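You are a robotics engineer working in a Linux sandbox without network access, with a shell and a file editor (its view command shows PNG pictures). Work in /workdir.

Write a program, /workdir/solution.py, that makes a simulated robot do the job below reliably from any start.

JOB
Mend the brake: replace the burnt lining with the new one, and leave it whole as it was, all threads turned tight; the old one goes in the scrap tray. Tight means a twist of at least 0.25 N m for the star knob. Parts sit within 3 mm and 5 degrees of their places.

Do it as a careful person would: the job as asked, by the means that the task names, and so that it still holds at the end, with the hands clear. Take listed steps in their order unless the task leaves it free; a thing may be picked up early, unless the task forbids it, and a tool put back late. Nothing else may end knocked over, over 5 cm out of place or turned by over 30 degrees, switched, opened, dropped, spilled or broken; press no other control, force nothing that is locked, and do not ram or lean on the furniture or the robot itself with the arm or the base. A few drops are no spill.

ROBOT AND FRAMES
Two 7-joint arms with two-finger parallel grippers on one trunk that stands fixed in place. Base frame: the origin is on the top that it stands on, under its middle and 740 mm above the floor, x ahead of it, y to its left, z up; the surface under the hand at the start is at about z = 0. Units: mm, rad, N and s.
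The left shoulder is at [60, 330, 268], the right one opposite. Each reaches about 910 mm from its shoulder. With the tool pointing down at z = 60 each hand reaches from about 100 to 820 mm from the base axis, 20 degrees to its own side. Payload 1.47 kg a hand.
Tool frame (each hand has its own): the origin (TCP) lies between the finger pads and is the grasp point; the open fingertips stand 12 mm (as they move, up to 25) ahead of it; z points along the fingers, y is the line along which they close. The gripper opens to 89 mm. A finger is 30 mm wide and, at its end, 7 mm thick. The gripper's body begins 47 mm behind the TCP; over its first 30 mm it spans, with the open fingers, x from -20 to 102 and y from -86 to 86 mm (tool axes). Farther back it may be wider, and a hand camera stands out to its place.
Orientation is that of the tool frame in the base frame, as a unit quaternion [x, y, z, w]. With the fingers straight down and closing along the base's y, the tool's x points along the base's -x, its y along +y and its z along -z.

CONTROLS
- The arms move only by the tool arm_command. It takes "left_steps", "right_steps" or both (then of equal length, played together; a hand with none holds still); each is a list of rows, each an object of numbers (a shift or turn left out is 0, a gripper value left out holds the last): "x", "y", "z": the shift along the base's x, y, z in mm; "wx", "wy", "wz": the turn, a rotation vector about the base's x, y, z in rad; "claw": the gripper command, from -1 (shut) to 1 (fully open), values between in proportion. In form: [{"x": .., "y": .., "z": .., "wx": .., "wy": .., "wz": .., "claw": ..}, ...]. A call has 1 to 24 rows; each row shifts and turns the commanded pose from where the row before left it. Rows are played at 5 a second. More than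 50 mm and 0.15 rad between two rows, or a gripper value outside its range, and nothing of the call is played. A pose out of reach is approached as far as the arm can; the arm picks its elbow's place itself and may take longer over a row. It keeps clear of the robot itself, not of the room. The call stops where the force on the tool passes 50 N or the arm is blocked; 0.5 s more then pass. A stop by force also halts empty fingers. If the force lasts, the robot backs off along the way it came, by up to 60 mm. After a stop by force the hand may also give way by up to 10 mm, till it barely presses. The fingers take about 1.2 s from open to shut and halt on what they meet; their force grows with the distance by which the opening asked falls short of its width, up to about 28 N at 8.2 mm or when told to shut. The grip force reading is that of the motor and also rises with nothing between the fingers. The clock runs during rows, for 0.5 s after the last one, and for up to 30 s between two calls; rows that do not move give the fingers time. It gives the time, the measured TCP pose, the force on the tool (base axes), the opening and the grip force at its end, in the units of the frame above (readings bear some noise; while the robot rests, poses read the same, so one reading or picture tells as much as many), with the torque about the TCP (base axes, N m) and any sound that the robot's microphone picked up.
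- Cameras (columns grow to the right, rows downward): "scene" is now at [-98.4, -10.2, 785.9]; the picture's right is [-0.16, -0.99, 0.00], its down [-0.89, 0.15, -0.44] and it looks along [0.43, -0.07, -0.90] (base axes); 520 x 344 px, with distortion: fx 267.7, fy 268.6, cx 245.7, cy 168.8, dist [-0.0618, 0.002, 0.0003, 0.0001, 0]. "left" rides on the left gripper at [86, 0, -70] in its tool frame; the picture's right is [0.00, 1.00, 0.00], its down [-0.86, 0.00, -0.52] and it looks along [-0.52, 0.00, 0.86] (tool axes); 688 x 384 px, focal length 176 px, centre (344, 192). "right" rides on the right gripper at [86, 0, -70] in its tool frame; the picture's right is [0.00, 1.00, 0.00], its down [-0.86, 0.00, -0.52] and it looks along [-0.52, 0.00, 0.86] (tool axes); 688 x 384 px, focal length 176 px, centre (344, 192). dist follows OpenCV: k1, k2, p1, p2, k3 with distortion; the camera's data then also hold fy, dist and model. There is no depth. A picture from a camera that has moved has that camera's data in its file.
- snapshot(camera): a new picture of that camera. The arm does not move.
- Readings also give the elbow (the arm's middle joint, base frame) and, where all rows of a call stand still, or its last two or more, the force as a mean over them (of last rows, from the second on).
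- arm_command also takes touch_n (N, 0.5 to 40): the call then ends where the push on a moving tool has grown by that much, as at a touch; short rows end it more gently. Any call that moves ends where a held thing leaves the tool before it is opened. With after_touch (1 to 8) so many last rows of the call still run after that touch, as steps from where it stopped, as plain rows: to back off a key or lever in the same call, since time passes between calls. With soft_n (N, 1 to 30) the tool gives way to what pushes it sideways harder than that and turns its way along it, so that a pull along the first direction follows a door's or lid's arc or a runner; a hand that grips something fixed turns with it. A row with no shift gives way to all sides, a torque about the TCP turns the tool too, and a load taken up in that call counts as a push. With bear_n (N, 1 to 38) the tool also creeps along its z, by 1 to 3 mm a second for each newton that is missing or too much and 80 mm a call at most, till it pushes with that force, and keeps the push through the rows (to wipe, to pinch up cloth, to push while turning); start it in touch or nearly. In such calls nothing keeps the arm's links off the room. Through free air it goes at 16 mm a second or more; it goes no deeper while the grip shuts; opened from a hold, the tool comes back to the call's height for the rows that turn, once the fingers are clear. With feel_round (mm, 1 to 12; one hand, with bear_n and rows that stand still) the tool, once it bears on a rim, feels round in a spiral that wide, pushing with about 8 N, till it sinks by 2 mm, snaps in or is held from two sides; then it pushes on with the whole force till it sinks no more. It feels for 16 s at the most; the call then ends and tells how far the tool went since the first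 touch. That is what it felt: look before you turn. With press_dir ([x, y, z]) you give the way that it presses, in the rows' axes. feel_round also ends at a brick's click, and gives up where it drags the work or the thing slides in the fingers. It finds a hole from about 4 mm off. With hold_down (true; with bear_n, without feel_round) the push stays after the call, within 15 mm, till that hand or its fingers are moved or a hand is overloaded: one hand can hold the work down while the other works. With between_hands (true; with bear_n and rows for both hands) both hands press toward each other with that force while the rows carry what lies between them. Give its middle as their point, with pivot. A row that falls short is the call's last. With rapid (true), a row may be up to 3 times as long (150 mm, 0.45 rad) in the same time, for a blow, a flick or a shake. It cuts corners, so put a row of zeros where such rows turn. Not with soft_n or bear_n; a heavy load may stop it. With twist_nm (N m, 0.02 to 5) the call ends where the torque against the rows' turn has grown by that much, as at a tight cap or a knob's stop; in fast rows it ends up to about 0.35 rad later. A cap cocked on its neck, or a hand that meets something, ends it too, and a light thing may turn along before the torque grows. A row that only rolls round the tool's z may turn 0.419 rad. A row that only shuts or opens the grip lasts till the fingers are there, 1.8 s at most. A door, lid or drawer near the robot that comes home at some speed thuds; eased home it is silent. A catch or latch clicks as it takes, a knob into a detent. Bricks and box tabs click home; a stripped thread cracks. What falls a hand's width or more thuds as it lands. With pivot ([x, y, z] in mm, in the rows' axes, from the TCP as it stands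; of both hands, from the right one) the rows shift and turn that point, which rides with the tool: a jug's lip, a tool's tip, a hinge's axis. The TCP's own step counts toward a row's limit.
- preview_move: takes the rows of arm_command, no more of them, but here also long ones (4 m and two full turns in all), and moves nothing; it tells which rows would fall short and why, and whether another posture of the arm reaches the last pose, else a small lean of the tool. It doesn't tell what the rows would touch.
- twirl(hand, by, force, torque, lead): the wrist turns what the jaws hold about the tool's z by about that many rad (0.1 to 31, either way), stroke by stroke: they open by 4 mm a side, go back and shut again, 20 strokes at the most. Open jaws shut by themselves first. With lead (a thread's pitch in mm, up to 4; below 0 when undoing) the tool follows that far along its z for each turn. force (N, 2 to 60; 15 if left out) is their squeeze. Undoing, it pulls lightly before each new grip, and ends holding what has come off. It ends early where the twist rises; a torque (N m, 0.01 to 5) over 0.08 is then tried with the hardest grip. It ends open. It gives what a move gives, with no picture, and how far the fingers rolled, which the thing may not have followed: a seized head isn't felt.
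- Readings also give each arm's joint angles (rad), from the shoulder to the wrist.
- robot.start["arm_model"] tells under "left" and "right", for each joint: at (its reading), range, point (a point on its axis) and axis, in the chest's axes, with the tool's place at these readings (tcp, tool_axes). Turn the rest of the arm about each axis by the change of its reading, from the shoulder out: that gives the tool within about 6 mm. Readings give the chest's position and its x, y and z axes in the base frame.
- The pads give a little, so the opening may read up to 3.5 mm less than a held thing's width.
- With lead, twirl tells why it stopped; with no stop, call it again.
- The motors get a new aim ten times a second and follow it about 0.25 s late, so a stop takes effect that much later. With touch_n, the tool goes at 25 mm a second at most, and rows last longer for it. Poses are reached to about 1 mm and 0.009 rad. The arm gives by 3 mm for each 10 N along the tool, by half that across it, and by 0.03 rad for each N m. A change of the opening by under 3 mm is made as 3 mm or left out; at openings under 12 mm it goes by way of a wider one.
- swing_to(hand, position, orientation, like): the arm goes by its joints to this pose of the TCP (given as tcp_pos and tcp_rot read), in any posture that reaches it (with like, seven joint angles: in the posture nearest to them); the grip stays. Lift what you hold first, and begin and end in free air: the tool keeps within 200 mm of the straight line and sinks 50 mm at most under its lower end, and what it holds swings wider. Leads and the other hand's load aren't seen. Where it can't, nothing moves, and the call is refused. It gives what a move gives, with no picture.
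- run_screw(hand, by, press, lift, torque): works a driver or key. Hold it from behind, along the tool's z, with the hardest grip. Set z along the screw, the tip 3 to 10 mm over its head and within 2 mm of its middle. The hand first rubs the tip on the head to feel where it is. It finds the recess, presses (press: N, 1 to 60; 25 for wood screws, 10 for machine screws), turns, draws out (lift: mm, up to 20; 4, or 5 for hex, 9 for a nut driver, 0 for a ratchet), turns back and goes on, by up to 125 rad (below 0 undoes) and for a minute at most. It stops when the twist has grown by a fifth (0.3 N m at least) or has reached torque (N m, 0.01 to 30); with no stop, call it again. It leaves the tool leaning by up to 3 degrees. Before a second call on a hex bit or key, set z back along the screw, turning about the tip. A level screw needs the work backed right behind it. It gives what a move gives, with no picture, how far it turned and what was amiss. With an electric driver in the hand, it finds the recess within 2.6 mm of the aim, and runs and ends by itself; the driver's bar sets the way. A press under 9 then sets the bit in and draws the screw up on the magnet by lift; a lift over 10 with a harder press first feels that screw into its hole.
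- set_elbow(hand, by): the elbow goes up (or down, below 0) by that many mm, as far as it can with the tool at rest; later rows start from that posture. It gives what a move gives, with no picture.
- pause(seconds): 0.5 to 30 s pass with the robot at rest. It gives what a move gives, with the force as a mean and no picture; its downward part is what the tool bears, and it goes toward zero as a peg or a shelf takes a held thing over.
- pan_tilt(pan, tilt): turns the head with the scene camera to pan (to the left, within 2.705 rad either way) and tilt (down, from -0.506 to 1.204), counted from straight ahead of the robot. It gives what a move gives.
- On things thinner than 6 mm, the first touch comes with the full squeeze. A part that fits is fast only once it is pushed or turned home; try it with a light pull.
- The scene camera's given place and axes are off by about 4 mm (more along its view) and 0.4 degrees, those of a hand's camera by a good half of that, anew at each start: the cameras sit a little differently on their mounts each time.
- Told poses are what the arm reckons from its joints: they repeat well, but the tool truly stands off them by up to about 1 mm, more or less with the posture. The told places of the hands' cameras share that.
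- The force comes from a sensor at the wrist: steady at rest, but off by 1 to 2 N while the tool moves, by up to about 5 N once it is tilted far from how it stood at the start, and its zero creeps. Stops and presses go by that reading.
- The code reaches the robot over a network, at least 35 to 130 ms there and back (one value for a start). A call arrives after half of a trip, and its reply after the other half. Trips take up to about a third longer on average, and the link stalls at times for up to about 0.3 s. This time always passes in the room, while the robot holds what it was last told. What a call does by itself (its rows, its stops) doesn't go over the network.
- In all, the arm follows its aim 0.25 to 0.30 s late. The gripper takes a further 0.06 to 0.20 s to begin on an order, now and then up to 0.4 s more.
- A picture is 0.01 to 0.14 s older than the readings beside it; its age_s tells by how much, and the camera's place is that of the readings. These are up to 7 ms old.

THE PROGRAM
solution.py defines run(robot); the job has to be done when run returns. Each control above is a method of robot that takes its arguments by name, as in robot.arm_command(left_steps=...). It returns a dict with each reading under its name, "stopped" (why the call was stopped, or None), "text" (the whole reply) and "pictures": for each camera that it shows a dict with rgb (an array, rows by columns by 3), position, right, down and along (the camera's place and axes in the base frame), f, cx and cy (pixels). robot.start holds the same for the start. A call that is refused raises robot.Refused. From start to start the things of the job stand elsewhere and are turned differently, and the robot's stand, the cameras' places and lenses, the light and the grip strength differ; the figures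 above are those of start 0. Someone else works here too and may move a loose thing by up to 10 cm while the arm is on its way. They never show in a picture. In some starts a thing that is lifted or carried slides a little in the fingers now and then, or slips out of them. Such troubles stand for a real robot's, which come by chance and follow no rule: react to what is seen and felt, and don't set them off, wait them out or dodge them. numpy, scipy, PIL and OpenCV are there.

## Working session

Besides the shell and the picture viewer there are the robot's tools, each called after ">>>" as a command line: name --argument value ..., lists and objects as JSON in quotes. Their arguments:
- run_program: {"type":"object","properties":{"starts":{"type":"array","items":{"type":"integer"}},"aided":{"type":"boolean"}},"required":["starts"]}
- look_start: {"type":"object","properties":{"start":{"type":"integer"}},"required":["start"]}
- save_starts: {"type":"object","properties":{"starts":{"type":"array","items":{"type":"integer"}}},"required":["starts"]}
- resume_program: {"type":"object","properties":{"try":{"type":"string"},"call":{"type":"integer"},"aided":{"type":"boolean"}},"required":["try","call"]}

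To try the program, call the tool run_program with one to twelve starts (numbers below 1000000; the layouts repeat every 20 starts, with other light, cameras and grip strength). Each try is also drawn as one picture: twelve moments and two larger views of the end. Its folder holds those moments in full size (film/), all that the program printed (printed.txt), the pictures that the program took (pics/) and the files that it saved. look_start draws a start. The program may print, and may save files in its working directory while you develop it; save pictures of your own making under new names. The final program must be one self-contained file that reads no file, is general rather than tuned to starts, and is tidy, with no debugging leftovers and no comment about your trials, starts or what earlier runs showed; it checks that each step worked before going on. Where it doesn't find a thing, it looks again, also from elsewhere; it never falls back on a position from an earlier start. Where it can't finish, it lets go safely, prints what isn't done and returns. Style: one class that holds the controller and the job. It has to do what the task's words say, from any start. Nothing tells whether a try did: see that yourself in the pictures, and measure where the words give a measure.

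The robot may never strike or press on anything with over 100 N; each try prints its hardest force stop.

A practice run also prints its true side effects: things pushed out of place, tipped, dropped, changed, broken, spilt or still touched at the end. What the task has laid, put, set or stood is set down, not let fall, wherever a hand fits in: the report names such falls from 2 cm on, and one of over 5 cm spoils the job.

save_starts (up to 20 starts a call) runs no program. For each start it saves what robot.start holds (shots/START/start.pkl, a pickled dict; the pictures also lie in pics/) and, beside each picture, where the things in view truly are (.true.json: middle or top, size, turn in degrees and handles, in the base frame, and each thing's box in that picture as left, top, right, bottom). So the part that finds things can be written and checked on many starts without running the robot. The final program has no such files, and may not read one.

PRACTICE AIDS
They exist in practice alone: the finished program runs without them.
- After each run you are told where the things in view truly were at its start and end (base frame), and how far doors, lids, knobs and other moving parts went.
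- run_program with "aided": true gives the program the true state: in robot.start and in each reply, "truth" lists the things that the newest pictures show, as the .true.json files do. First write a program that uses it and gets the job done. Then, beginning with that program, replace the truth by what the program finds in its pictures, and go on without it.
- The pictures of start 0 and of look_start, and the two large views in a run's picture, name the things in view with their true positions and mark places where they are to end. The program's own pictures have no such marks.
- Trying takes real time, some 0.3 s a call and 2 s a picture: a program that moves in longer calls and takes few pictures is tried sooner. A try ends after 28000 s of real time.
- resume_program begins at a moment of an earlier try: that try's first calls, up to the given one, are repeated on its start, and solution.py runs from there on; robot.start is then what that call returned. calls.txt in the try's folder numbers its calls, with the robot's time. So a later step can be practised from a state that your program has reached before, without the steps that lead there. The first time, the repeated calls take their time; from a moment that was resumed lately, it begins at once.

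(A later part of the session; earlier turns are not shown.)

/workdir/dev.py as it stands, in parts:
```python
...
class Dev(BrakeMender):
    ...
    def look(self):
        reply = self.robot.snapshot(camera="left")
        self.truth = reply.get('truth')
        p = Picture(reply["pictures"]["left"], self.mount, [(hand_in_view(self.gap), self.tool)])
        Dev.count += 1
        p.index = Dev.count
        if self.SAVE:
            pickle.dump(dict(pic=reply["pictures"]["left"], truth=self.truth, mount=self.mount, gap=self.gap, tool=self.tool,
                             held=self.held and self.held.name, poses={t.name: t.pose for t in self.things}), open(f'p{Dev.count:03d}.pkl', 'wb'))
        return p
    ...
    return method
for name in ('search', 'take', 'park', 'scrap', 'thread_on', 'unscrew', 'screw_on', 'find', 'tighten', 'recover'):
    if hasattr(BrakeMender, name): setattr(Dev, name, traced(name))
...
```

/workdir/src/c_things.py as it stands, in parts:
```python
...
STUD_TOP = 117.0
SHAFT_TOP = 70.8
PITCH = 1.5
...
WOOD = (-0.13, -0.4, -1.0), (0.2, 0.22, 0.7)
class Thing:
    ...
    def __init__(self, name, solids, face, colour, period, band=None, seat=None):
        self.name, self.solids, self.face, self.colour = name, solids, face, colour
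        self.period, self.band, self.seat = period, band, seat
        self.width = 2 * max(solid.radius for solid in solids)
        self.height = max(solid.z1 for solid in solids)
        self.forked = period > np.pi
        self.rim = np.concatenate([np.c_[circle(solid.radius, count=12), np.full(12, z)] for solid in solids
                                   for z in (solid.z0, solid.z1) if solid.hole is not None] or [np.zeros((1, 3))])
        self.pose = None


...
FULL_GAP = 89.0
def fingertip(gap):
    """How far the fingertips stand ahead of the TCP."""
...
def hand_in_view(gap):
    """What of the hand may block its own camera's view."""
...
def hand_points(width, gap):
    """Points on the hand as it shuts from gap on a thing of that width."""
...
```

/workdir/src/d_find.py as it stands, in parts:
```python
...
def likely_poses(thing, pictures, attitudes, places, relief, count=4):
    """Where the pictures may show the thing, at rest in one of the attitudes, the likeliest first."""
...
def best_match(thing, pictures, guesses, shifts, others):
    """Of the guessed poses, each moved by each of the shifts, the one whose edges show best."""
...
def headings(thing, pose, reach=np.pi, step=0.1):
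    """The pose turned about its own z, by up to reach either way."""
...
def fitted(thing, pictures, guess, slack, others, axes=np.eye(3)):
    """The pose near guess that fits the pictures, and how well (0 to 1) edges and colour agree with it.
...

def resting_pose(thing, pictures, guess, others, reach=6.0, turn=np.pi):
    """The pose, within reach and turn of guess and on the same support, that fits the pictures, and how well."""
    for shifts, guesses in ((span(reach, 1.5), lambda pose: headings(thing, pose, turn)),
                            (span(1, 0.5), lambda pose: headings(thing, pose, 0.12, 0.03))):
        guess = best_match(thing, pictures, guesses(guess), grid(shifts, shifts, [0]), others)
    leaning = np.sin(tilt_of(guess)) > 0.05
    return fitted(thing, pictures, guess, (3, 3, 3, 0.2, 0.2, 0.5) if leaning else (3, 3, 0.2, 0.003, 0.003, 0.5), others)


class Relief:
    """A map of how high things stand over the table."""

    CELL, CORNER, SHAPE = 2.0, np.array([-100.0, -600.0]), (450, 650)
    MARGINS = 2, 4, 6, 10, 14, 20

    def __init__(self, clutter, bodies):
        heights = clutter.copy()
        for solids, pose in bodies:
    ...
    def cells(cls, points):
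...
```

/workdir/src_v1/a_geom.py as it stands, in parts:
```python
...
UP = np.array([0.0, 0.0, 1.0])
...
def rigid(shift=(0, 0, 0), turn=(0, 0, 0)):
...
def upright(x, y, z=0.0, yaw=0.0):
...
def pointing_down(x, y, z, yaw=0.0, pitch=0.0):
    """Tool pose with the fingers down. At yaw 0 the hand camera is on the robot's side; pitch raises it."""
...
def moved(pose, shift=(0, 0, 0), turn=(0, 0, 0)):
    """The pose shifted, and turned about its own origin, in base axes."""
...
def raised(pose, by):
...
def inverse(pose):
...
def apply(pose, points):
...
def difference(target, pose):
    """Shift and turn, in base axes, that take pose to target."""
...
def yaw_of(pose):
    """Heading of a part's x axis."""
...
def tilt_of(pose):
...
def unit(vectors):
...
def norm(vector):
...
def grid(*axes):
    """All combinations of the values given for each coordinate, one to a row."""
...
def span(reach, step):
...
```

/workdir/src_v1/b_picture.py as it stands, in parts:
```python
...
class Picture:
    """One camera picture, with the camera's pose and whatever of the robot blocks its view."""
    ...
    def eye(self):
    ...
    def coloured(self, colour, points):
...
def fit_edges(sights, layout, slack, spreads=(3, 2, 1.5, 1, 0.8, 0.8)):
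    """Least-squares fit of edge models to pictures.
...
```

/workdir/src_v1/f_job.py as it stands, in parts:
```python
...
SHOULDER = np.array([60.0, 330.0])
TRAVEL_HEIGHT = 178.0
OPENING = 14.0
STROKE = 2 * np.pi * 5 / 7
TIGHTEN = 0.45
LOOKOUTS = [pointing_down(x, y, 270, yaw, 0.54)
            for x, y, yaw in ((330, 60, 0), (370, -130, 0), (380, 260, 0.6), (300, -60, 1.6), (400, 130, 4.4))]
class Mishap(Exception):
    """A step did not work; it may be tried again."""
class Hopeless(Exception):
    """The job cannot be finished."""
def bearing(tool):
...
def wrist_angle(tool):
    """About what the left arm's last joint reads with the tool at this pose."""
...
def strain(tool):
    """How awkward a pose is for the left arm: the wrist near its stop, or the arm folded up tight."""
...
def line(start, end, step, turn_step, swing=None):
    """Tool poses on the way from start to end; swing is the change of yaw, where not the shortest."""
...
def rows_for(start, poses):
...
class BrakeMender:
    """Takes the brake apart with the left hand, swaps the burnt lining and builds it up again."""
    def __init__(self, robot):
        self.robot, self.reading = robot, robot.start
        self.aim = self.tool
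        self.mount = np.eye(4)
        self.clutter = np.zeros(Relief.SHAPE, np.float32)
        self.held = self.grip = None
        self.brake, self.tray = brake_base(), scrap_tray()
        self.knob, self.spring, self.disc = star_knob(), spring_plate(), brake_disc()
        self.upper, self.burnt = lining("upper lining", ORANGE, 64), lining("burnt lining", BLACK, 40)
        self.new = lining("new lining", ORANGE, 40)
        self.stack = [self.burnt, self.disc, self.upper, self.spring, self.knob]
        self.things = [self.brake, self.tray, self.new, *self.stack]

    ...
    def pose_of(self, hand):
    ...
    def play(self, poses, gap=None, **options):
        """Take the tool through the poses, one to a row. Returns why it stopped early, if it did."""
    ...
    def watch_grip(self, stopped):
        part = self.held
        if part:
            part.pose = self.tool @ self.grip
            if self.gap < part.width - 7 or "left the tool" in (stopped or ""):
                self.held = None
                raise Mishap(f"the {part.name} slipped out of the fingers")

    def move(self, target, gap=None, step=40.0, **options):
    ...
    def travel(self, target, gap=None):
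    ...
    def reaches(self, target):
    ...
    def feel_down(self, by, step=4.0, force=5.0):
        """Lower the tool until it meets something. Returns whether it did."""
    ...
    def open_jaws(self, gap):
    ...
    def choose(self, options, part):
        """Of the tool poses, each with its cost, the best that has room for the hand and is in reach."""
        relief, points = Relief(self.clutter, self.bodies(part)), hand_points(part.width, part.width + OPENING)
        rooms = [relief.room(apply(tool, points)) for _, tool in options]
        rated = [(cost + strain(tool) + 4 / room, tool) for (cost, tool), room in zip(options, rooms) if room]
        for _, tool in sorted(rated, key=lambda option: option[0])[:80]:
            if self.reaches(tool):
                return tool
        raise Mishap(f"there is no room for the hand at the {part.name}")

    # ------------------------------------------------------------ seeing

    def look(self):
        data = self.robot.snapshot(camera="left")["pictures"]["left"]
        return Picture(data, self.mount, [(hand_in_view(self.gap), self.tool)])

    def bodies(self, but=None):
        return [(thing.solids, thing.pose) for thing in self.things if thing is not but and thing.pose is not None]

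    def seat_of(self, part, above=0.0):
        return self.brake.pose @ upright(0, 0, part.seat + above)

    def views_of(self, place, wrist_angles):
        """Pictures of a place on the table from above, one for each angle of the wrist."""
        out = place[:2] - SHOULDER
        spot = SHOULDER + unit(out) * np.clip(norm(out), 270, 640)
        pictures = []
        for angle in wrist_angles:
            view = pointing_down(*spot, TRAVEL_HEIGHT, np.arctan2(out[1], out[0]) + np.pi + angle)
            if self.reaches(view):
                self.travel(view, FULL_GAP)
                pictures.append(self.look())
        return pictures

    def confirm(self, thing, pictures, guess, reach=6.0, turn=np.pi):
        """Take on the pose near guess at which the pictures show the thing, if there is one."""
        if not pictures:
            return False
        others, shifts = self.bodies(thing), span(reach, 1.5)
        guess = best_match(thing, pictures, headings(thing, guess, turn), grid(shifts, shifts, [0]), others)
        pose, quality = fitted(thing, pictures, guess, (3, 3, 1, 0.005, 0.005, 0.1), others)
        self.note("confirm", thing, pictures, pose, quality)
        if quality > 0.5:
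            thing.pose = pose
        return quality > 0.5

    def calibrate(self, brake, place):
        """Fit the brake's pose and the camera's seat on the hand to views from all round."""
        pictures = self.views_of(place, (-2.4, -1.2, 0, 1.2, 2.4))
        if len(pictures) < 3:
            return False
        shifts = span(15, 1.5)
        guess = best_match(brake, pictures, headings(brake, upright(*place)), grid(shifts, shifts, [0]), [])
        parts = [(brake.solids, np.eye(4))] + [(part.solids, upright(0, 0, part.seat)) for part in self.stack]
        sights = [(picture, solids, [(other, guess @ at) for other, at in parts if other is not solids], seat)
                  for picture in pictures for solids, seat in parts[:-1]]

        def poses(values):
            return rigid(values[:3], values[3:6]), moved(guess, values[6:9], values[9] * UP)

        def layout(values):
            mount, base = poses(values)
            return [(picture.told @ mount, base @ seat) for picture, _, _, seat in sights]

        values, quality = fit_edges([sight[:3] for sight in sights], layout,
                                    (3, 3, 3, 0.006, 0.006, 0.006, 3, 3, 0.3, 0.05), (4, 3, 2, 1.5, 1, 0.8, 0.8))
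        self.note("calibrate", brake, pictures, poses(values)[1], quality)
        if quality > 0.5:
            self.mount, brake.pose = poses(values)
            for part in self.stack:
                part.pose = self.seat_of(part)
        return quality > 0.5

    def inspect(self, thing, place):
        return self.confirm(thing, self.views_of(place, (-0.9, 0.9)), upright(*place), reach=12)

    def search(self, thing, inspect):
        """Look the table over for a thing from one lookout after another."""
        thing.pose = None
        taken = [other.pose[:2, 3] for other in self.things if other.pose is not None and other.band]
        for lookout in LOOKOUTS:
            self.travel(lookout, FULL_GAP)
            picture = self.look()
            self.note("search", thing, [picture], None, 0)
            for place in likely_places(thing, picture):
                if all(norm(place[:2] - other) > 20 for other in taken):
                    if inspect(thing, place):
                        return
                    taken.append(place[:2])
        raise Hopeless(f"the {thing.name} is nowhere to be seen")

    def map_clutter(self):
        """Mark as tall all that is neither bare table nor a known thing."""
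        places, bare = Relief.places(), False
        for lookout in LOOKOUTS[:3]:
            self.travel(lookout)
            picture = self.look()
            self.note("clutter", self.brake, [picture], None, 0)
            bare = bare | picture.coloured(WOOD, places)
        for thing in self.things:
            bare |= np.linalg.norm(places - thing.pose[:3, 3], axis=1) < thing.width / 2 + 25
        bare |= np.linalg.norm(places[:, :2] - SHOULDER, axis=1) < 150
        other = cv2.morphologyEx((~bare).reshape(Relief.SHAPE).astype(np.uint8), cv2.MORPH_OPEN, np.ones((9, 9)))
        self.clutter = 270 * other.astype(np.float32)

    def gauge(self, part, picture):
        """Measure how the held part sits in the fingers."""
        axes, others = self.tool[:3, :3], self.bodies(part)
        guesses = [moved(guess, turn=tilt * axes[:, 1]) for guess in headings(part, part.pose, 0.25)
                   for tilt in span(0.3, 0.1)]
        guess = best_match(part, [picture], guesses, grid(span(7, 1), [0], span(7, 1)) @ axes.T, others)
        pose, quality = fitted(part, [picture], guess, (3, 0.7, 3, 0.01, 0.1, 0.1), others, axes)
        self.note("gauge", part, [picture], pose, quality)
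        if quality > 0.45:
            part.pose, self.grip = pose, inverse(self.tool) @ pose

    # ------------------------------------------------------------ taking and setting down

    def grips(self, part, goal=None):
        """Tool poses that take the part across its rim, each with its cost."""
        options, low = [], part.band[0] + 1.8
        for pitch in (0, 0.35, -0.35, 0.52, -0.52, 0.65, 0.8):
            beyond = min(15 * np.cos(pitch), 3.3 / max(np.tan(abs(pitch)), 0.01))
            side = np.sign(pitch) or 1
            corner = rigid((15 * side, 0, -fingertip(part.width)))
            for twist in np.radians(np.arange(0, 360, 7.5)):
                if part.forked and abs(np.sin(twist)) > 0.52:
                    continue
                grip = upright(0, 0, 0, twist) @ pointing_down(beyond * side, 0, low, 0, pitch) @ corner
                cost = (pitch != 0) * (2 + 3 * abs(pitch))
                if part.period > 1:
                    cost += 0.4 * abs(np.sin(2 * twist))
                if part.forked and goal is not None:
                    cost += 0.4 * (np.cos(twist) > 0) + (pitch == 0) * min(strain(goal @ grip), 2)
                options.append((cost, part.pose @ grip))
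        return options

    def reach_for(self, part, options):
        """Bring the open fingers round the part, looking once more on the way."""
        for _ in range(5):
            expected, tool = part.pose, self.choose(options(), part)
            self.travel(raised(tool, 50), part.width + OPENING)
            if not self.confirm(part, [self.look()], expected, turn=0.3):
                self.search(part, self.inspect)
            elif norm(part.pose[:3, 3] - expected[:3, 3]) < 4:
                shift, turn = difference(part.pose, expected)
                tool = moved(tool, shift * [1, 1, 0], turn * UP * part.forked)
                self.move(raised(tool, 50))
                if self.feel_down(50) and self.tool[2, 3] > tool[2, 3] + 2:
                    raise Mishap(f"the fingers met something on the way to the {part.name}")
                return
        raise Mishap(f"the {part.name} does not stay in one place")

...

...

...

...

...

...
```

```bash
cd /workdir; python3 - <<'E'
s=open('src/d_find.py').read()
a=s.index('def resting_pose'); b=s.index('class Relief')
s=s[:a]+'''def resting_pose(thing, pictures, guess, shifts, turn, others):
    """The pose that fits the pictures, from guess moved by one of the shifts and turned by up to turn, and how well."""
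    guess = best_match(thing, pictures, headings(thing, guess, turn), shifts, others)
    guess = best_match(thing, pictures, headings(thing, guess, 0.12, 0.03), level_shifts(1, 0.5), others)
    leaning = np.sin(tilt_of(guess)) > 0.05
    return fitted(thing, pictures, guess, (3, 3, 3, 0.2, 0.2, 0.5) if leaning else (3, 3, 0.2, 0.003, 0.003, 0.5), others)


def level_shifts(reach, step=1.5):
    return grid(span(reach, step), span(reach, step), [0])


'''+s[b:]
open('src/d_find.py','w').write(s)

s=open('src/f_job.py').read()
a=s.index('    # ------------------------------------------------------------ seeing')
s=s[:a]+'''    # ------------------------------------------------------------ seeing

    def look(self):
        data = self.robot.snapshot(camera="left")["pictures"]["left"]
        return Picture(data, self.mount, [(hand_in_view(self.gap), self.tool)])

    def look_from(self, tools):
        pictures = []
        for tool in tools:
            if self.reaches(tool):
                self.travel(tool, None if self.held else FULL_GAP)
                pictures.append(self.look())
        return pictures

    def views_of(self, place, wrist_angles=(-0.9, 0.9)):
        """Pictures of a place on the table from above, one for each angle of the wrist."""
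        relief, points = Relief(self.clutter, []), hand_points(FULL_GAP, FULL_GAP)
        for share in 0, 0.25, 0.5, 1:
            out = place[:2] + share * (LOOKOUTS[0][:2, 3] - place[:2]) - SHOULDER
            spot = SHOULDER + unit(out) * np.clip(norm(out), 270, 640)
            views = [pointing_down(*spot, TRAVEL_HEIGHT, np.arctan2(out[1], out[0]) + np.pi + angle)
                     for angle in wrist_angles]
            if all(relief.room(apply(view, points)) for view in views):
                break
        return self.look_from(sorted(views, key=lambda view: abs(wrist_angle(view) - wrist_angle(self.aim))))

    def bodies(self, but=None):
        return [(thing.solids, thing.pose) for thing in self.things if thing is not but and thing.pose is not None]

    def seat_of(self, part, heading=0.0):
        return self.brake.pose @ upright(0, 0, part.seat, heading)

    def on_stud(self, pose):
        return self.brake.pose is not None and norm(pose[:2, 3] - self.brake.pose[:2, 3]) < 8 and pose[2, 3] > 30

    def confirm(self, thing, pictures, guess, turn=np.pi):
        """Take on the pose near guess at which the pictures show the thing, if there is one."""
        shifts = level_shifts(6)
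        if self.on_stud(guess):
            guess = self.seat_of(thing, yaw_of(inverse(self.brake.pose) @ guess))
            shifts = grid([0], [0], np.arange(0, STUD_TOP + 3 - thing.seat, 0.5))
        pose, quality = resting_pose(thing, pictures, guess, shifts, turn, self.bodies(thing))
        self.note("confirm", thing, pictures, pose, quality)
        if quality > 0.5:
            thing.pose = pose
        return quality > 0.5

    def still_there(self, thing):
        """Whether a new picture shows the thing where it was."""
        before = thing.pose
        return self.confirm(thing, [self.look()], before, 0.2) and norm(thing.pose[:3, 3] - before[:3, 3]) < 4

    def calibrate(self, brake, guess):
        """Fit the brake's pose and the camera's seat on the hand to views from all round."""
        pictures = self.views_of(guess[:3, 3], (-2.4, -1.2, 0, 1.2, 2.4))
        if len(pictures) < 3:
            return False
        guess = best_match(brake, pictures, headings(brake, guess, 0.15, 0.03), level_shifts(9), [])
        parts = [(brake.solids, np.eye(4))] + [(part.solids, upright(0, 0, part.seat)) for part in self.stack]
        sights = [(picture, solids, [(other, guess @ at) for other, at in parts if other is not solids], seat)
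                  for picture in pictures for solids, seat in parts[:-1]]

        def poses(values):
            return rigid(values[:3], values[3:6]), moved(guess, values[6:9], values[9] * UP)

        def layout(values):
            mount, base = poses(values)
            return [(picture.told @ mount, base @ seat) for picture, _, _, seat in sights]

        values, quality = fit_edges([sight[:3] for sight in sights], layout,
                                    (3, 3, 3, 0.006, 0.006, 0.006, 3, 3, 0.3, 0.05), (4, 3, 2, 1.5, 1, 0.8, 0.8))
        self.note("calibrate", brake, pictures, poses(values)[1], quality)
        if quality > 0.5:
            self.mount, brake.pose = poses(values)
            for part in self.stack:
                part.pose = self.seat_of(part)
        return quality > 0.5

    def inspect(self, thing, guess):
        return self.confirm(thing, self.views_of(guess[:3, 3]), guess)

    def sightings(self, thing, pictures, attitudes, places):
        """Poses at which the pictures seem to show the thing, the clearest first."""
        others = self.bodies(thing)
        places = places[self.clutter[tuple(Relief.cells(places).T)] == 0]
        guesses = likely_poses(thing, pictures, attitudes, places, Relief(self.clutter, others))
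        rated = [resting_pose(thing, pictures, guess, level_shifts(3), np.pi, others) for guess in guesses]
        for pose, quality in rated:
            self.note("sighting", thing, pictures, pose, quality)
        return [pose for pose, quality in sorted(rated, key=lambda sighting: -sighting[1]) if quality > 0.4]

    def search(self, thing, pictures, inspect):
        """Find a thing in the given pictures, or else in new ones from the lookouts."""
        thing.pose = None
        near = self.tool[:3, 3] * [1, 1, 0] + level_shifts(120, 3)
        for lookouts in [], LOOKOUTS[:3], LOOKOUTS[3:]:
            pictures = self.look_from(lookouts) or pictures
            for attitudes, places in (thing.stances, TABLE), (thing.tumbles, near):
                if any(inspect(thing, pose) for pose in self.sightings(thing, pictures, attitudes, places)):
                    return
        raise Hopeless(f"the {thing.name} is nowhere to be seen")

    def locate(self, part):
        """Find a part that is no longer in the fingers, beginning where the hand left it."""
        if part.pose is not None and self.confirm(part, [self.look()], part.pose):
            return
        pictures = self.views_of(self.tool[:3, 3])
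        near_brake = norm(self.tool[:2, 3] - self.brake.pose[:2, 3]) < 120
        if not (near_brake and self.confirm(part, pictures, self.seat_of(part))):
            self.search(part, pictures, self.inspect)

    def survey(self):
        """Find the things of the job, and mark as tall all else that is not bare table."""
        pictures = self.look_from(LOOKOUTS[:3])
        self.search(self.brake, pictures, self.calibrate)
        for picture in pictures:
            picture.pose = picture.told @ self.mount
        self.search(self.tray, pictures, self.inspect)
        self.search(self.new, pictures, self.inspect)
        places = Relief.places()
        bare = np.any([picture.coloured(WOOD, places) for picture in pictures], axis=0)
        for thing in self.things:
            bare |= np.linalg.norm(places - thing.pose[:3, 3], axis=1) < thing.width / 2 + 25
        bare |= np.linalg.norm(places[:, :2] - SHOULDER, axis=1) < 150
        other = cv2.morphologyEx((~bare).reshape(Relief.SHAPE).astype(np.uint8), cv2.MORPH_OPEN, np.ones((9, 9)))
        self.clutter = 270 * other.astype(np.float32)

    def gauge(self, part, picture):
        """Measure how the held part sits in the fingers, which is as it was taken unless it has clearly slid."""
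        axes, others = self.tool[:3, :3], self.bodies(part)
        guess = best_match(part, [picture], headings(part, part.pose, 0.12, 0.03), np.zeros((1, 3)), others)
        pose, quality = fitted(part, [picture], guess, (0.3, 0.3, 0.05, 0.001, 0.001, 0.3), others, axes)
        self.note("gauge", part, [picture], pose, quality)
        guesses = [moved(guess, turn=tilt * axes[:, 1]) for tilt in span(0.4, 0.08)]
        guess = best_match(part, [picture], guesses, grid(span(7, 1), [0], span(7, 1)) @ axes.T, others)
        slid, slid_quality = fitted(part, [picture], guess, (3, 0.5, 3, 0.005, 0.1, 0.1), others, axes)
        self.note("slid?", part, [picture], slid, slid_quality)
        if slid_quality > quality + 0.1:
            pose, quality = slid, slid_quality
        if quality > 0.45:
            part.pose, self.grip = pose, inverse(self.tool) @ pose

    # ------------------------------------------------------------ taking and setting down

    def grips(self, part, goal=None):
        """Tool poses that take the part across its rim, each with its cost."""
        options, low = [], part.band[0] + 1.8
        for pitch in (0, 0.35, -0.35, 0.52, -0.52, 0.65, 0.8):
            beyond = min(15 * np.cos(pitch), 3.3 / max(np.tan(abs(pitch)), 0.01))
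            side = np.sign(pitch) or 1
            corner = rigid((15 * side, 0, -fingertip(part.width)))
            for twist in np.radians(np.arange(0, 360, 7.5)):
                if part.forked and abs(np.sin(twist)) > 0.52:
                    continue
                grip = upright(0, 0, 0, twist) @ pointing_down(beyond * side, 0, low, 0, pitch) @ corner
                cost = (pitch != 0) * (2 + 3 * abs(pitch))
                if part.period > 1:
                    cost += 0.4 * abs(np.sin(2 * twist))
                if part.forked and goal is not None:
                    cost += 0.4 * (np.cos(twist) > 0) + (pitch == 0) * min(strain(goal @ grip), 2)
                options.append((cost, part.pose @ grip))
        return options

    def reach_for(self, part, options):
        """Bring the open fingers round the part, looking once more on the way."""
        expected, tool = part.pose, self.choose(options, part)
        self.travel(raised(tool, 50), part.width + OPENING)
        if not self.still_there(part):
            raise Mishap(f"the {part.name} is not where it was")
        shift, turn = difference(part.pose, expected)
        tool = moved(tool, shift * [1, 1, 0], turn * UP * part.forked)
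        self.move(raised(tool, 50))
        if self.feel_down(50) and self.tool[2, 3] > tool[2, 3] + 2:
            self.move(raised(tool, 50))
            raise Mishap(f"the fingers met something on the way to the {part.name}")

    def shut_on(self, part):
        self.play([self.aim], 0.0)
        if not -4 < self.gap - part.width < 2:
            self.let_go(part)
            raise Mishap(f"the fingers missed the {part.name}")
        self.held, self.grip = part, inverse(self.tool) @ part.pose
        self.grip[1, 3] = 0
        self.note("shut", part, [], part.pose, 0)

    def let_go(self, part):
        self.open_jaws(part.width + OPENING)
        self.move(raised(self.aim, 50))

    def lift(self, part):
        """Draw the held part off the stud, or just off the table."""
        if self.move(raised(self.aim, (STUD_TOP + 8 - part.pose[2, 3]) if self.on_stud(part.pose) else 15), step=5, touch_n=15):
            self.let_go(part)
            raise Mishap(f"the {part.name} sticks")

    def take(self, part, goal=None):
        if part is self.knob and self.on_stud(part.pose):
            self.unscrew()
        else:
            self.reach_for(part, self.grips(part, goal))
            self.shut_on(part)
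        self.lift(part)

    def hold_at(self, pose):
        """The tool pose that puts the held part at pose."""
        return pose @ inverse(self.grip)

    def set_down(self, part, pose):
        """Lower the held part from just above until it stands at pose, and let go."""
        self.move(self.hold_at(raised(pose, 25)))
        self.feel_down(20) or self.feel_down(12, step=1.5, force=3)
        self.note("down", part, [], part.pose, 0)
        if part.pose[2, 3] > pose[2, 3] + 7:
            raise Mishap(f"something lies where the {part.name} was to go")
        self.let_go(part)
        part.pose = upright(*part.pose[:2, 3], pose[2, 3], yaw_of(part.pose))

    def park(self, part):
        """Set the held part down on a free spot near the brake."""
        free = (Relief(self.clutter, self.bodies(part)).heights == 0).astype(np.uint8)
        places, room = Relief.places(), Relief.CELL * cv2.distanceTransform(free, cv2.DIST_L2, 5).ravel()
        reach = np.linalg.norm(places[:, :2] - SHOULDER, axis=1)
        cost = np.linalg.norm(places - self.brake.pose[:3, 3], axis=1) + 8 * np.maximum(0, 74 - room)
        cost += 8 * np.maximum(0, np.abs(reach - 410) - 140) + 4 * np.maximum(0, 200 - places[:, 0])
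        place, heading = places[cost.argmin()], yaw_of(part.pose)
        tool = self.choose([(0.2 * abs(turn), self.hold_at(upright(*place, heading + turn)))
                            for turn in span(np.pi, np.pi / 8)], part)
        pose = tool @ self.grip
        self.travel(raised(tool, 45))
        self.gauge(part, self.look())
        self.set_down(part, pose)

    def scrap(self, part):
        """Set the held part down in the middle of the tray."""
        centred = upright(-11.5, 0, 4)
        for _ in range(3):
            tool = self.choose([(0, self.hold_at(self.tray.pose @ upright(0, 0, 0, turn) @ centred))
                                for turn in span(np.pi, np.pi / 8)], part)
            pose = tool @ self.grip
            self.travel(raised(tool, 65))
            if self.still_there(self.tray):
                self.gauge(part, self.look())
                return self.set_down(part, pose)
            self.search(self.tray, self.views_of(self.tray.pose[:3, 3]), self.inspect)
        raise Mishap("the scrap tray does not stay in one place")

    # ------------------------------------------------------------ building up

    def align(self, part, goal, tries=3):
        """Bring the held part to goal, given in the brake's frame, by the sight of both."""
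        picture = self.look()
        self.gauge(part, picture)
        base, quality = fitted(self.brake, [picture], self.brake.pose, (0.3, 0.3, 0.05, 1e-4, 1e-4, 0.001),
                               self.bodies(self.brake))
        self.note("base", self.brake, [picture], base, quality)
        target = base @ goal
        if part.period < 1:
            target = target @ upright(0, 0, 0, yaw_of(part.pose) - yaw_of(target))
        for _ in range(tries):
            shift, turn = difference(target, part.pose)
            if norm(shift[:2]) < 0.4 and abs(shift[2]) < 1.5 and norm(turn[:2]) < 0.015 and abs(turn[2]) < 0.01:
                break
            self.move(target @ inverse(part.pose) @ self.aim)
        self.note("aligned", part, [], part.pose, 0)

    def over_stud(self, part, turns):
        """Carry the held part to just above the stud. Returns its heading on the brake."""
        height = STUD_TOP + 6
        tool = self.choose([(0, self.hold_at(self.brake.pose @ upright(0, 0, height, turn))) for turn in turns], part)
        heading = yaw_of(inverse(self.brake.pose) @ tool @ self.grip)
        self.travel(raised(tool, 8))
        self.align(part, upright(0, 0, height, heading))
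        return heading

    def thread_on(self, part):
        """Slide the held part down the stud to its seat, and let go."""
        heading = self.over_stud(part, np.arange(0, 6.28, part.period or 0.5))
        entry = SHAFT_TOP + 5 if part.seat < SHAFT_TOP else STUD_TOP + 4
        self.feel_down(part.pose[2, 3] - entry)
        for offset in (0, 0), (0, 0), (1.3, 0), (-1.3, 0), (0, 1.3), (0, -1.3):
            if part.seat < SHAFT_TOP or any(offset):
                self.align(part, upright(*offset, entry, heading))
            left = min(part.pose[2, 3] - part.seat + 2, self.tool[2, 3] - (STUD_TOP - 44))
            self.feel_down(left, step=2, force=4)
            self.note("down", part, [], part.pose, 0)
            if part.pose[2, 3] < part.seat + 2.5 or self.tool[2, 3] < STUD_TOP - 42:
                self.let_go(part)
                return
            self.move(raised(self.aim, entry - part.pose[2, 3]), step=4)
        raise Mishap(f"the {part.name} does not go down to its seat")

    # ------------------------------------------------------------ the knob

    def knob_grip(self, wrist):
        """The tool pose that takes the knob with the wrist at that angle."""
        height = self.knob.pose[2, 3] + self.knob.band[0] + fingertip(self.knob.width)
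        return pointing_down(*self.brake.pose[:2, 3], height, bearing(self.brake.pose) + np.pi + wrist)

    def roll(self, angle, step, lead=0.0, **options):
        """Turn the tool about the upright, rising by lead for each whole turn."""
        count = int(np.ceil(abs(angle) / step))
        turns = angle * np.arange(1, count + 1) / count
        return self.play([moved(self.aim, turn * lead / (2 * np.pi) * UP, turn * UP) for turn in turns], **options)

    def pulls_off(self):
        """Whether the held knob follows a light pull; if not, the hand is back where it was."""
        before = self.aim
        if not self.move(raised(before, 6), step=1, touch_n=5):
            return True
        self.move(before)
        return False

    def unscrew(self):
        knob = self.knob
        self.reach_for(knob, [(0, self.knob_grip(-STROKE / 2))])
        for _ in range(16):
            self.shut_on(knob)
            self.roll(STROKE, 0.38, PITCH)
            if self.pulls_off():
                return
            self.open_jaws(knob.width + OPENING)
            self.roll(-STROKE, 0.4)
        raise Hopeless("the star knob does not come off")

    def screw_on(self, knob):
        start = yaw_of(self.knob_grip(STROKE / 2) @ self.grip) - yaw_of(self.brake.pose)
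        self.over_stud(knob, [start])
        self.feel_down(14, step=1, force=4)
        for _ in range(16):
            self.note("stroke", knob, [], knob.pose, 0)
            stopped = self.roll(-STROKE, 0.19, bear_n=4, twist_nm=0.1)
            self.note("stroke end", knob, [], knob.pose, 0)
            if stopped:
                for _ in range(20):
                    self.roll(-0.02, 0.02)
                    self.note("nudge", knob, [], knob.pose, 0)
                    if abs(self.reading["left_wrist_torque"][2]) > TIGHTEN:
                        break
                self.tight = True
                return self.let_go(knob)
            self.open_jaws(knob.width + OPENING)
            self.roll(STROKE, 0.4)
            self.shut_on(knob)
        raise Mishap("the star knob does not get tight")

    # ------------------------------------------------------------ the job

    def note(self, *things):
        pass

    def is_parked(self, part):
        return part.pose[2, 3] < 3 and tilt_of(part.pose) < 0.1

    def is_scrapped(self, part):
        points = apply(inverse(self.tray.pose) @ part.pose, [[0, 0, 0], [45, 0, 0]])
        return np.abs(points[:, :2]).max() < 62 and points[:, 2].max() < 8

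    def is_seated(self, part):
        shift, turn = difference(part.pose, self.seat_of(part))
        return norm(shift) < 3 and (not part.forked or norm(turn) < 0.08)

    def is_tight(self, part):
        return self.tight and self.is_seated(part)

    def bring(self, part, deliver, arrived):
        """Take a part and deliver it, starting afresh after a mishap, until it is seen to have arrived."""
        goal = self.seat_of(part) if deliver == self.thread_on else None
        for _ in range(8):
            try:
                if not self.held:
                    self.take(part, goal)
                if goal is not None and tilt_of(self.grip) < 2.9:
                    self.park(part)
                else:
                    deliver(part)
            except Mishap as mishap:
                print(f"Trying again: {mishap}.")
                if self.held:
                    self.park(part)
            self.locate(part)
            if arrived(part):
                return
        raise Hopeless(f"the {part.name} could not be put in its place")

    def clear_right_hand(self):
        start = self.pose_of("right")
        rows = rows_for(start, line(start, pointing_down(260, -540, 380), 40, 0.14))
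        self.reading = self.robot.arm_command(right_steps=rows)

    def mend(self):
        self.clear_right_hand()
        self.survey()
        for part in self.knob, self.spring, self.upper, self.disc:
            self.bring(part, self.park, self.is_parked)
        self.bring(self.burnt, self.scrap, self.is_scrapped)
        for part in self.new, self.disc, self.upper, self.spring:
            self.bring(part, self.thread_on, self.is_seated)
        self.bring(self.knob, self.screw_on, self.is_tight)
        self.travel(LOOKOUTS[0])


def run(robot):
    BrakeMender(robot).mend()
'''
s=s.replace('''                self.held = None
                raise Mishap(f"the {part.name} slipped''','''                self.held = part.pose = None
                raise Mishap(f"the {part.name} slipped''')
s=s.replace("        self.held = self.grip = None\n","        self.held = self.grip = None\n        self.tight = False\n")
s=s.replace("LOOKOUTS = [","TABLE = grid(np.arange(20, 640, 3.0), np.arange(-480, 600, 3.0), [0])\nLOOKOUTS = [")
open('src/f_job.py','w').write(s)

s=open('src/c_things.py').read()
s=s.replace('''        self.pose = None
''','''        self.stances = [upright(0, 0, 0, yaw) for yaw in (np.arange(0, period, 0.13) if self.width > 100 else [0])]
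        self.tumbles = [rigid(turn=tilt * np.array([np.cos(way), np.sin(way), 0]))
                        for tilt in np.linspace(0, np.pi, 14)[1:7 if period > 1 else None] if band
                        for way in np.arange(0, 2 * np.pi, 0.25 / max(np.sin(tilt), 0.01))]
        self.pose = None
''')
open('src/c_things.py','w').write(s)

s=open('dev.py').read()
s=s.replace("('search', 'take', 'park', 'scrap', 'thread_on', 'unscrew', 'screw_on', 'find', 'tighten', 'recover')","('search', 'take', 'park', 'scrap', 'thread_on', 'screw_on', 'tighten')")
s=s.replace('''held=self.held and self.held.name,''','''held=self.held and self.held.name, grip=self.grip, clock=self.reading['clock'],''')
open('dev.py','w').write(s)
E
./build.sh dev.py
```

```text
1242 solution.py
```

>>> run_program --starts '[4]' --aided true

```text
start 4: the program ran to its end; ended at 363 s after 231 calls; force stops 0; side effects: rb lining low is still touched; picture: runs/015_start4/film.png
truly, at the start (base frame, mm): lining middle [229.0, 134.0, 6.0], turned -50.0 degrees; brake disc middle [310.0, 50.0, 58.0], turned -90.0 degrees; lining middle [322.0, 50.0, 69.0], turned -90.0 degrees; spring plate middle [310.0, 50.0, 91.0], turned -90.0 degrees; star knob middle [310.0, 50.0, 119.0], turned -90.0 degrees; burnt lining middle [322.0, 50.0, 46.0], turned -90.0 degrees; scrap top [268.0, -128.0, 4.0], turned -121.0 degrees; brake leaflet middle [593.0, 32.0, 133.0], turned -101.0 degrees; scrap tray middle [268.0, -128.0, 13.0], turned -121.0 degrees
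truly, at the end (base frame, mm): lining middle [323.0, 47.0, 84.0], turned -91.0 degrees; brake disc middle [407.0, -65.0, 7.0], turned 111.0 degrees; lining middle [424.0, 122.0, 6.0], turned 112.0 degrees; spring plate middle [194.0, 28.0, 16.0], turned -90.0 degrees; star knob middle [334.0, 184.0, 12.0], turned 169.0 degrees; burnt lining middle [268.0, -128.0, 10.0], turned 172.0 degrees; scrap top [268.0, -128.0, 4.0], turned -121.0 degrees; scrap tray middle [268.0, -128.0, 13.0], turned -121.0 degrees; brake leaflet middle [593.0, 32.0, 133.0], turned -101.0 degrees
=0.00 at [309.81  50.32  65.86] yaw -0.0 tilt 0.2 | err [-1.7  0.1 -3.1] 1.0 tilt 2 F [-0.4, -0.3, 0.4] T [0.0, 0.01, 0.01]
 358.7   gauge new lining [43] q=0.69 at [309.91  51.11  75.55] yaw -0.0 tilt 0.2 | err [-1.6 -0.1 -2.9] 1.0 tilt 2
 358.7   slid? new lining [43] q=0.72 at [310.    51.08  75.58] yaw -0.2 tilt 0.5 | err [-1.5 -0.1 -2.9] 0.8 tilt 2
 358.7   base brake [43] q=0.71 at [309.61  49.37  -0.05] yaw -0.0 tilt 0.0
 359.8   aligned new lining [] q=0.00 at [309.58  47.81  75.86] yaw 0.1 tilt 0.3 | err [-1.9  0.6 -3.1] 1.1 tilt 1 F [0.0, -0.2, -0.7] T [0.0, -0.02, 0.0]
 361.8     stop: stopped in row 7 (left hand): the force on the tool changed by as much as was asked; the c [310.2  48.1  94.1] F [-0.7, 0.1, 0.4] T [0.05, -0.01, 0.01]
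 361.8   down new lining [] q=0.00 at [309.18  48.02  66.46] yaw -0.0 tilt 0.3 | err [-1.3 -0.2 -2.5] 1.0 tilt 1 F [-0.7, 0.1, 0.4] T [0.05, -0.01, 0.01]
Trying again: the new lining does not go down to its seat.
 362.9 PARK new lining
Traceback (most recent call last):
  File "solution.py", line 1147, in bring
    deliver(part)
    ~~~~~~~^^^^^^
  File "solution.py", line 1230, in method
    return getattr(BrakeMender, name)(self, *a, **k)
           ~~~~~~~~~~~~~~~~~~~~~~~~~~^^^^^^^^^^^^^^^
  File "solution.py", line 1062, in thread_on
    raise Mishap(f"the {part.name} does not go down to its seat")
<run_path>.Mishap: the new lining does not go down to its seat

During handling of the above exception, another exception occurred:

Traceback (most recent call last):
  File "solution.py", line 1238, in run
    d.mend()
    ~~~~~~^^
  File "solution.py", line 1169, in mend
    self.bring(part, self.thread_on, self.is_seated)
    ~~~~~~~~~~^^^^^^^^^^^^^^^^^^^^^^^^^^^^^^^^^^^^^^
  File "solution.py", line 1151, in bring
    self.park(part)
    ~~~~~~~~~^^^^^^
  File "solution.py", line 1230, in method
    return getattr(BrakeMender, name)(self, *a, **k)
           ~~~~~~~~~~~~~~~~~~~~~~~~~~^^^^^^^^^^^^^^^
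  File "solution.py", line 998, in park
    tool = self.choose([(0.2 * abs(turn), self.hold_at(upright(*place, heading + turn)))
  File "solution.py", line 1222, in choose
    tool = super().choose(options, part)
  File "solution.py", line 771, in choose
    raise Mishap(f"there is no room for the hand at the {part.name}")
<run_path>.Mishap: there is no room for the hand at the new lining

mount [ 0.63 -1.43 -3.35] [0.06 0.08 0.03] pictures 43 cpu 31
```

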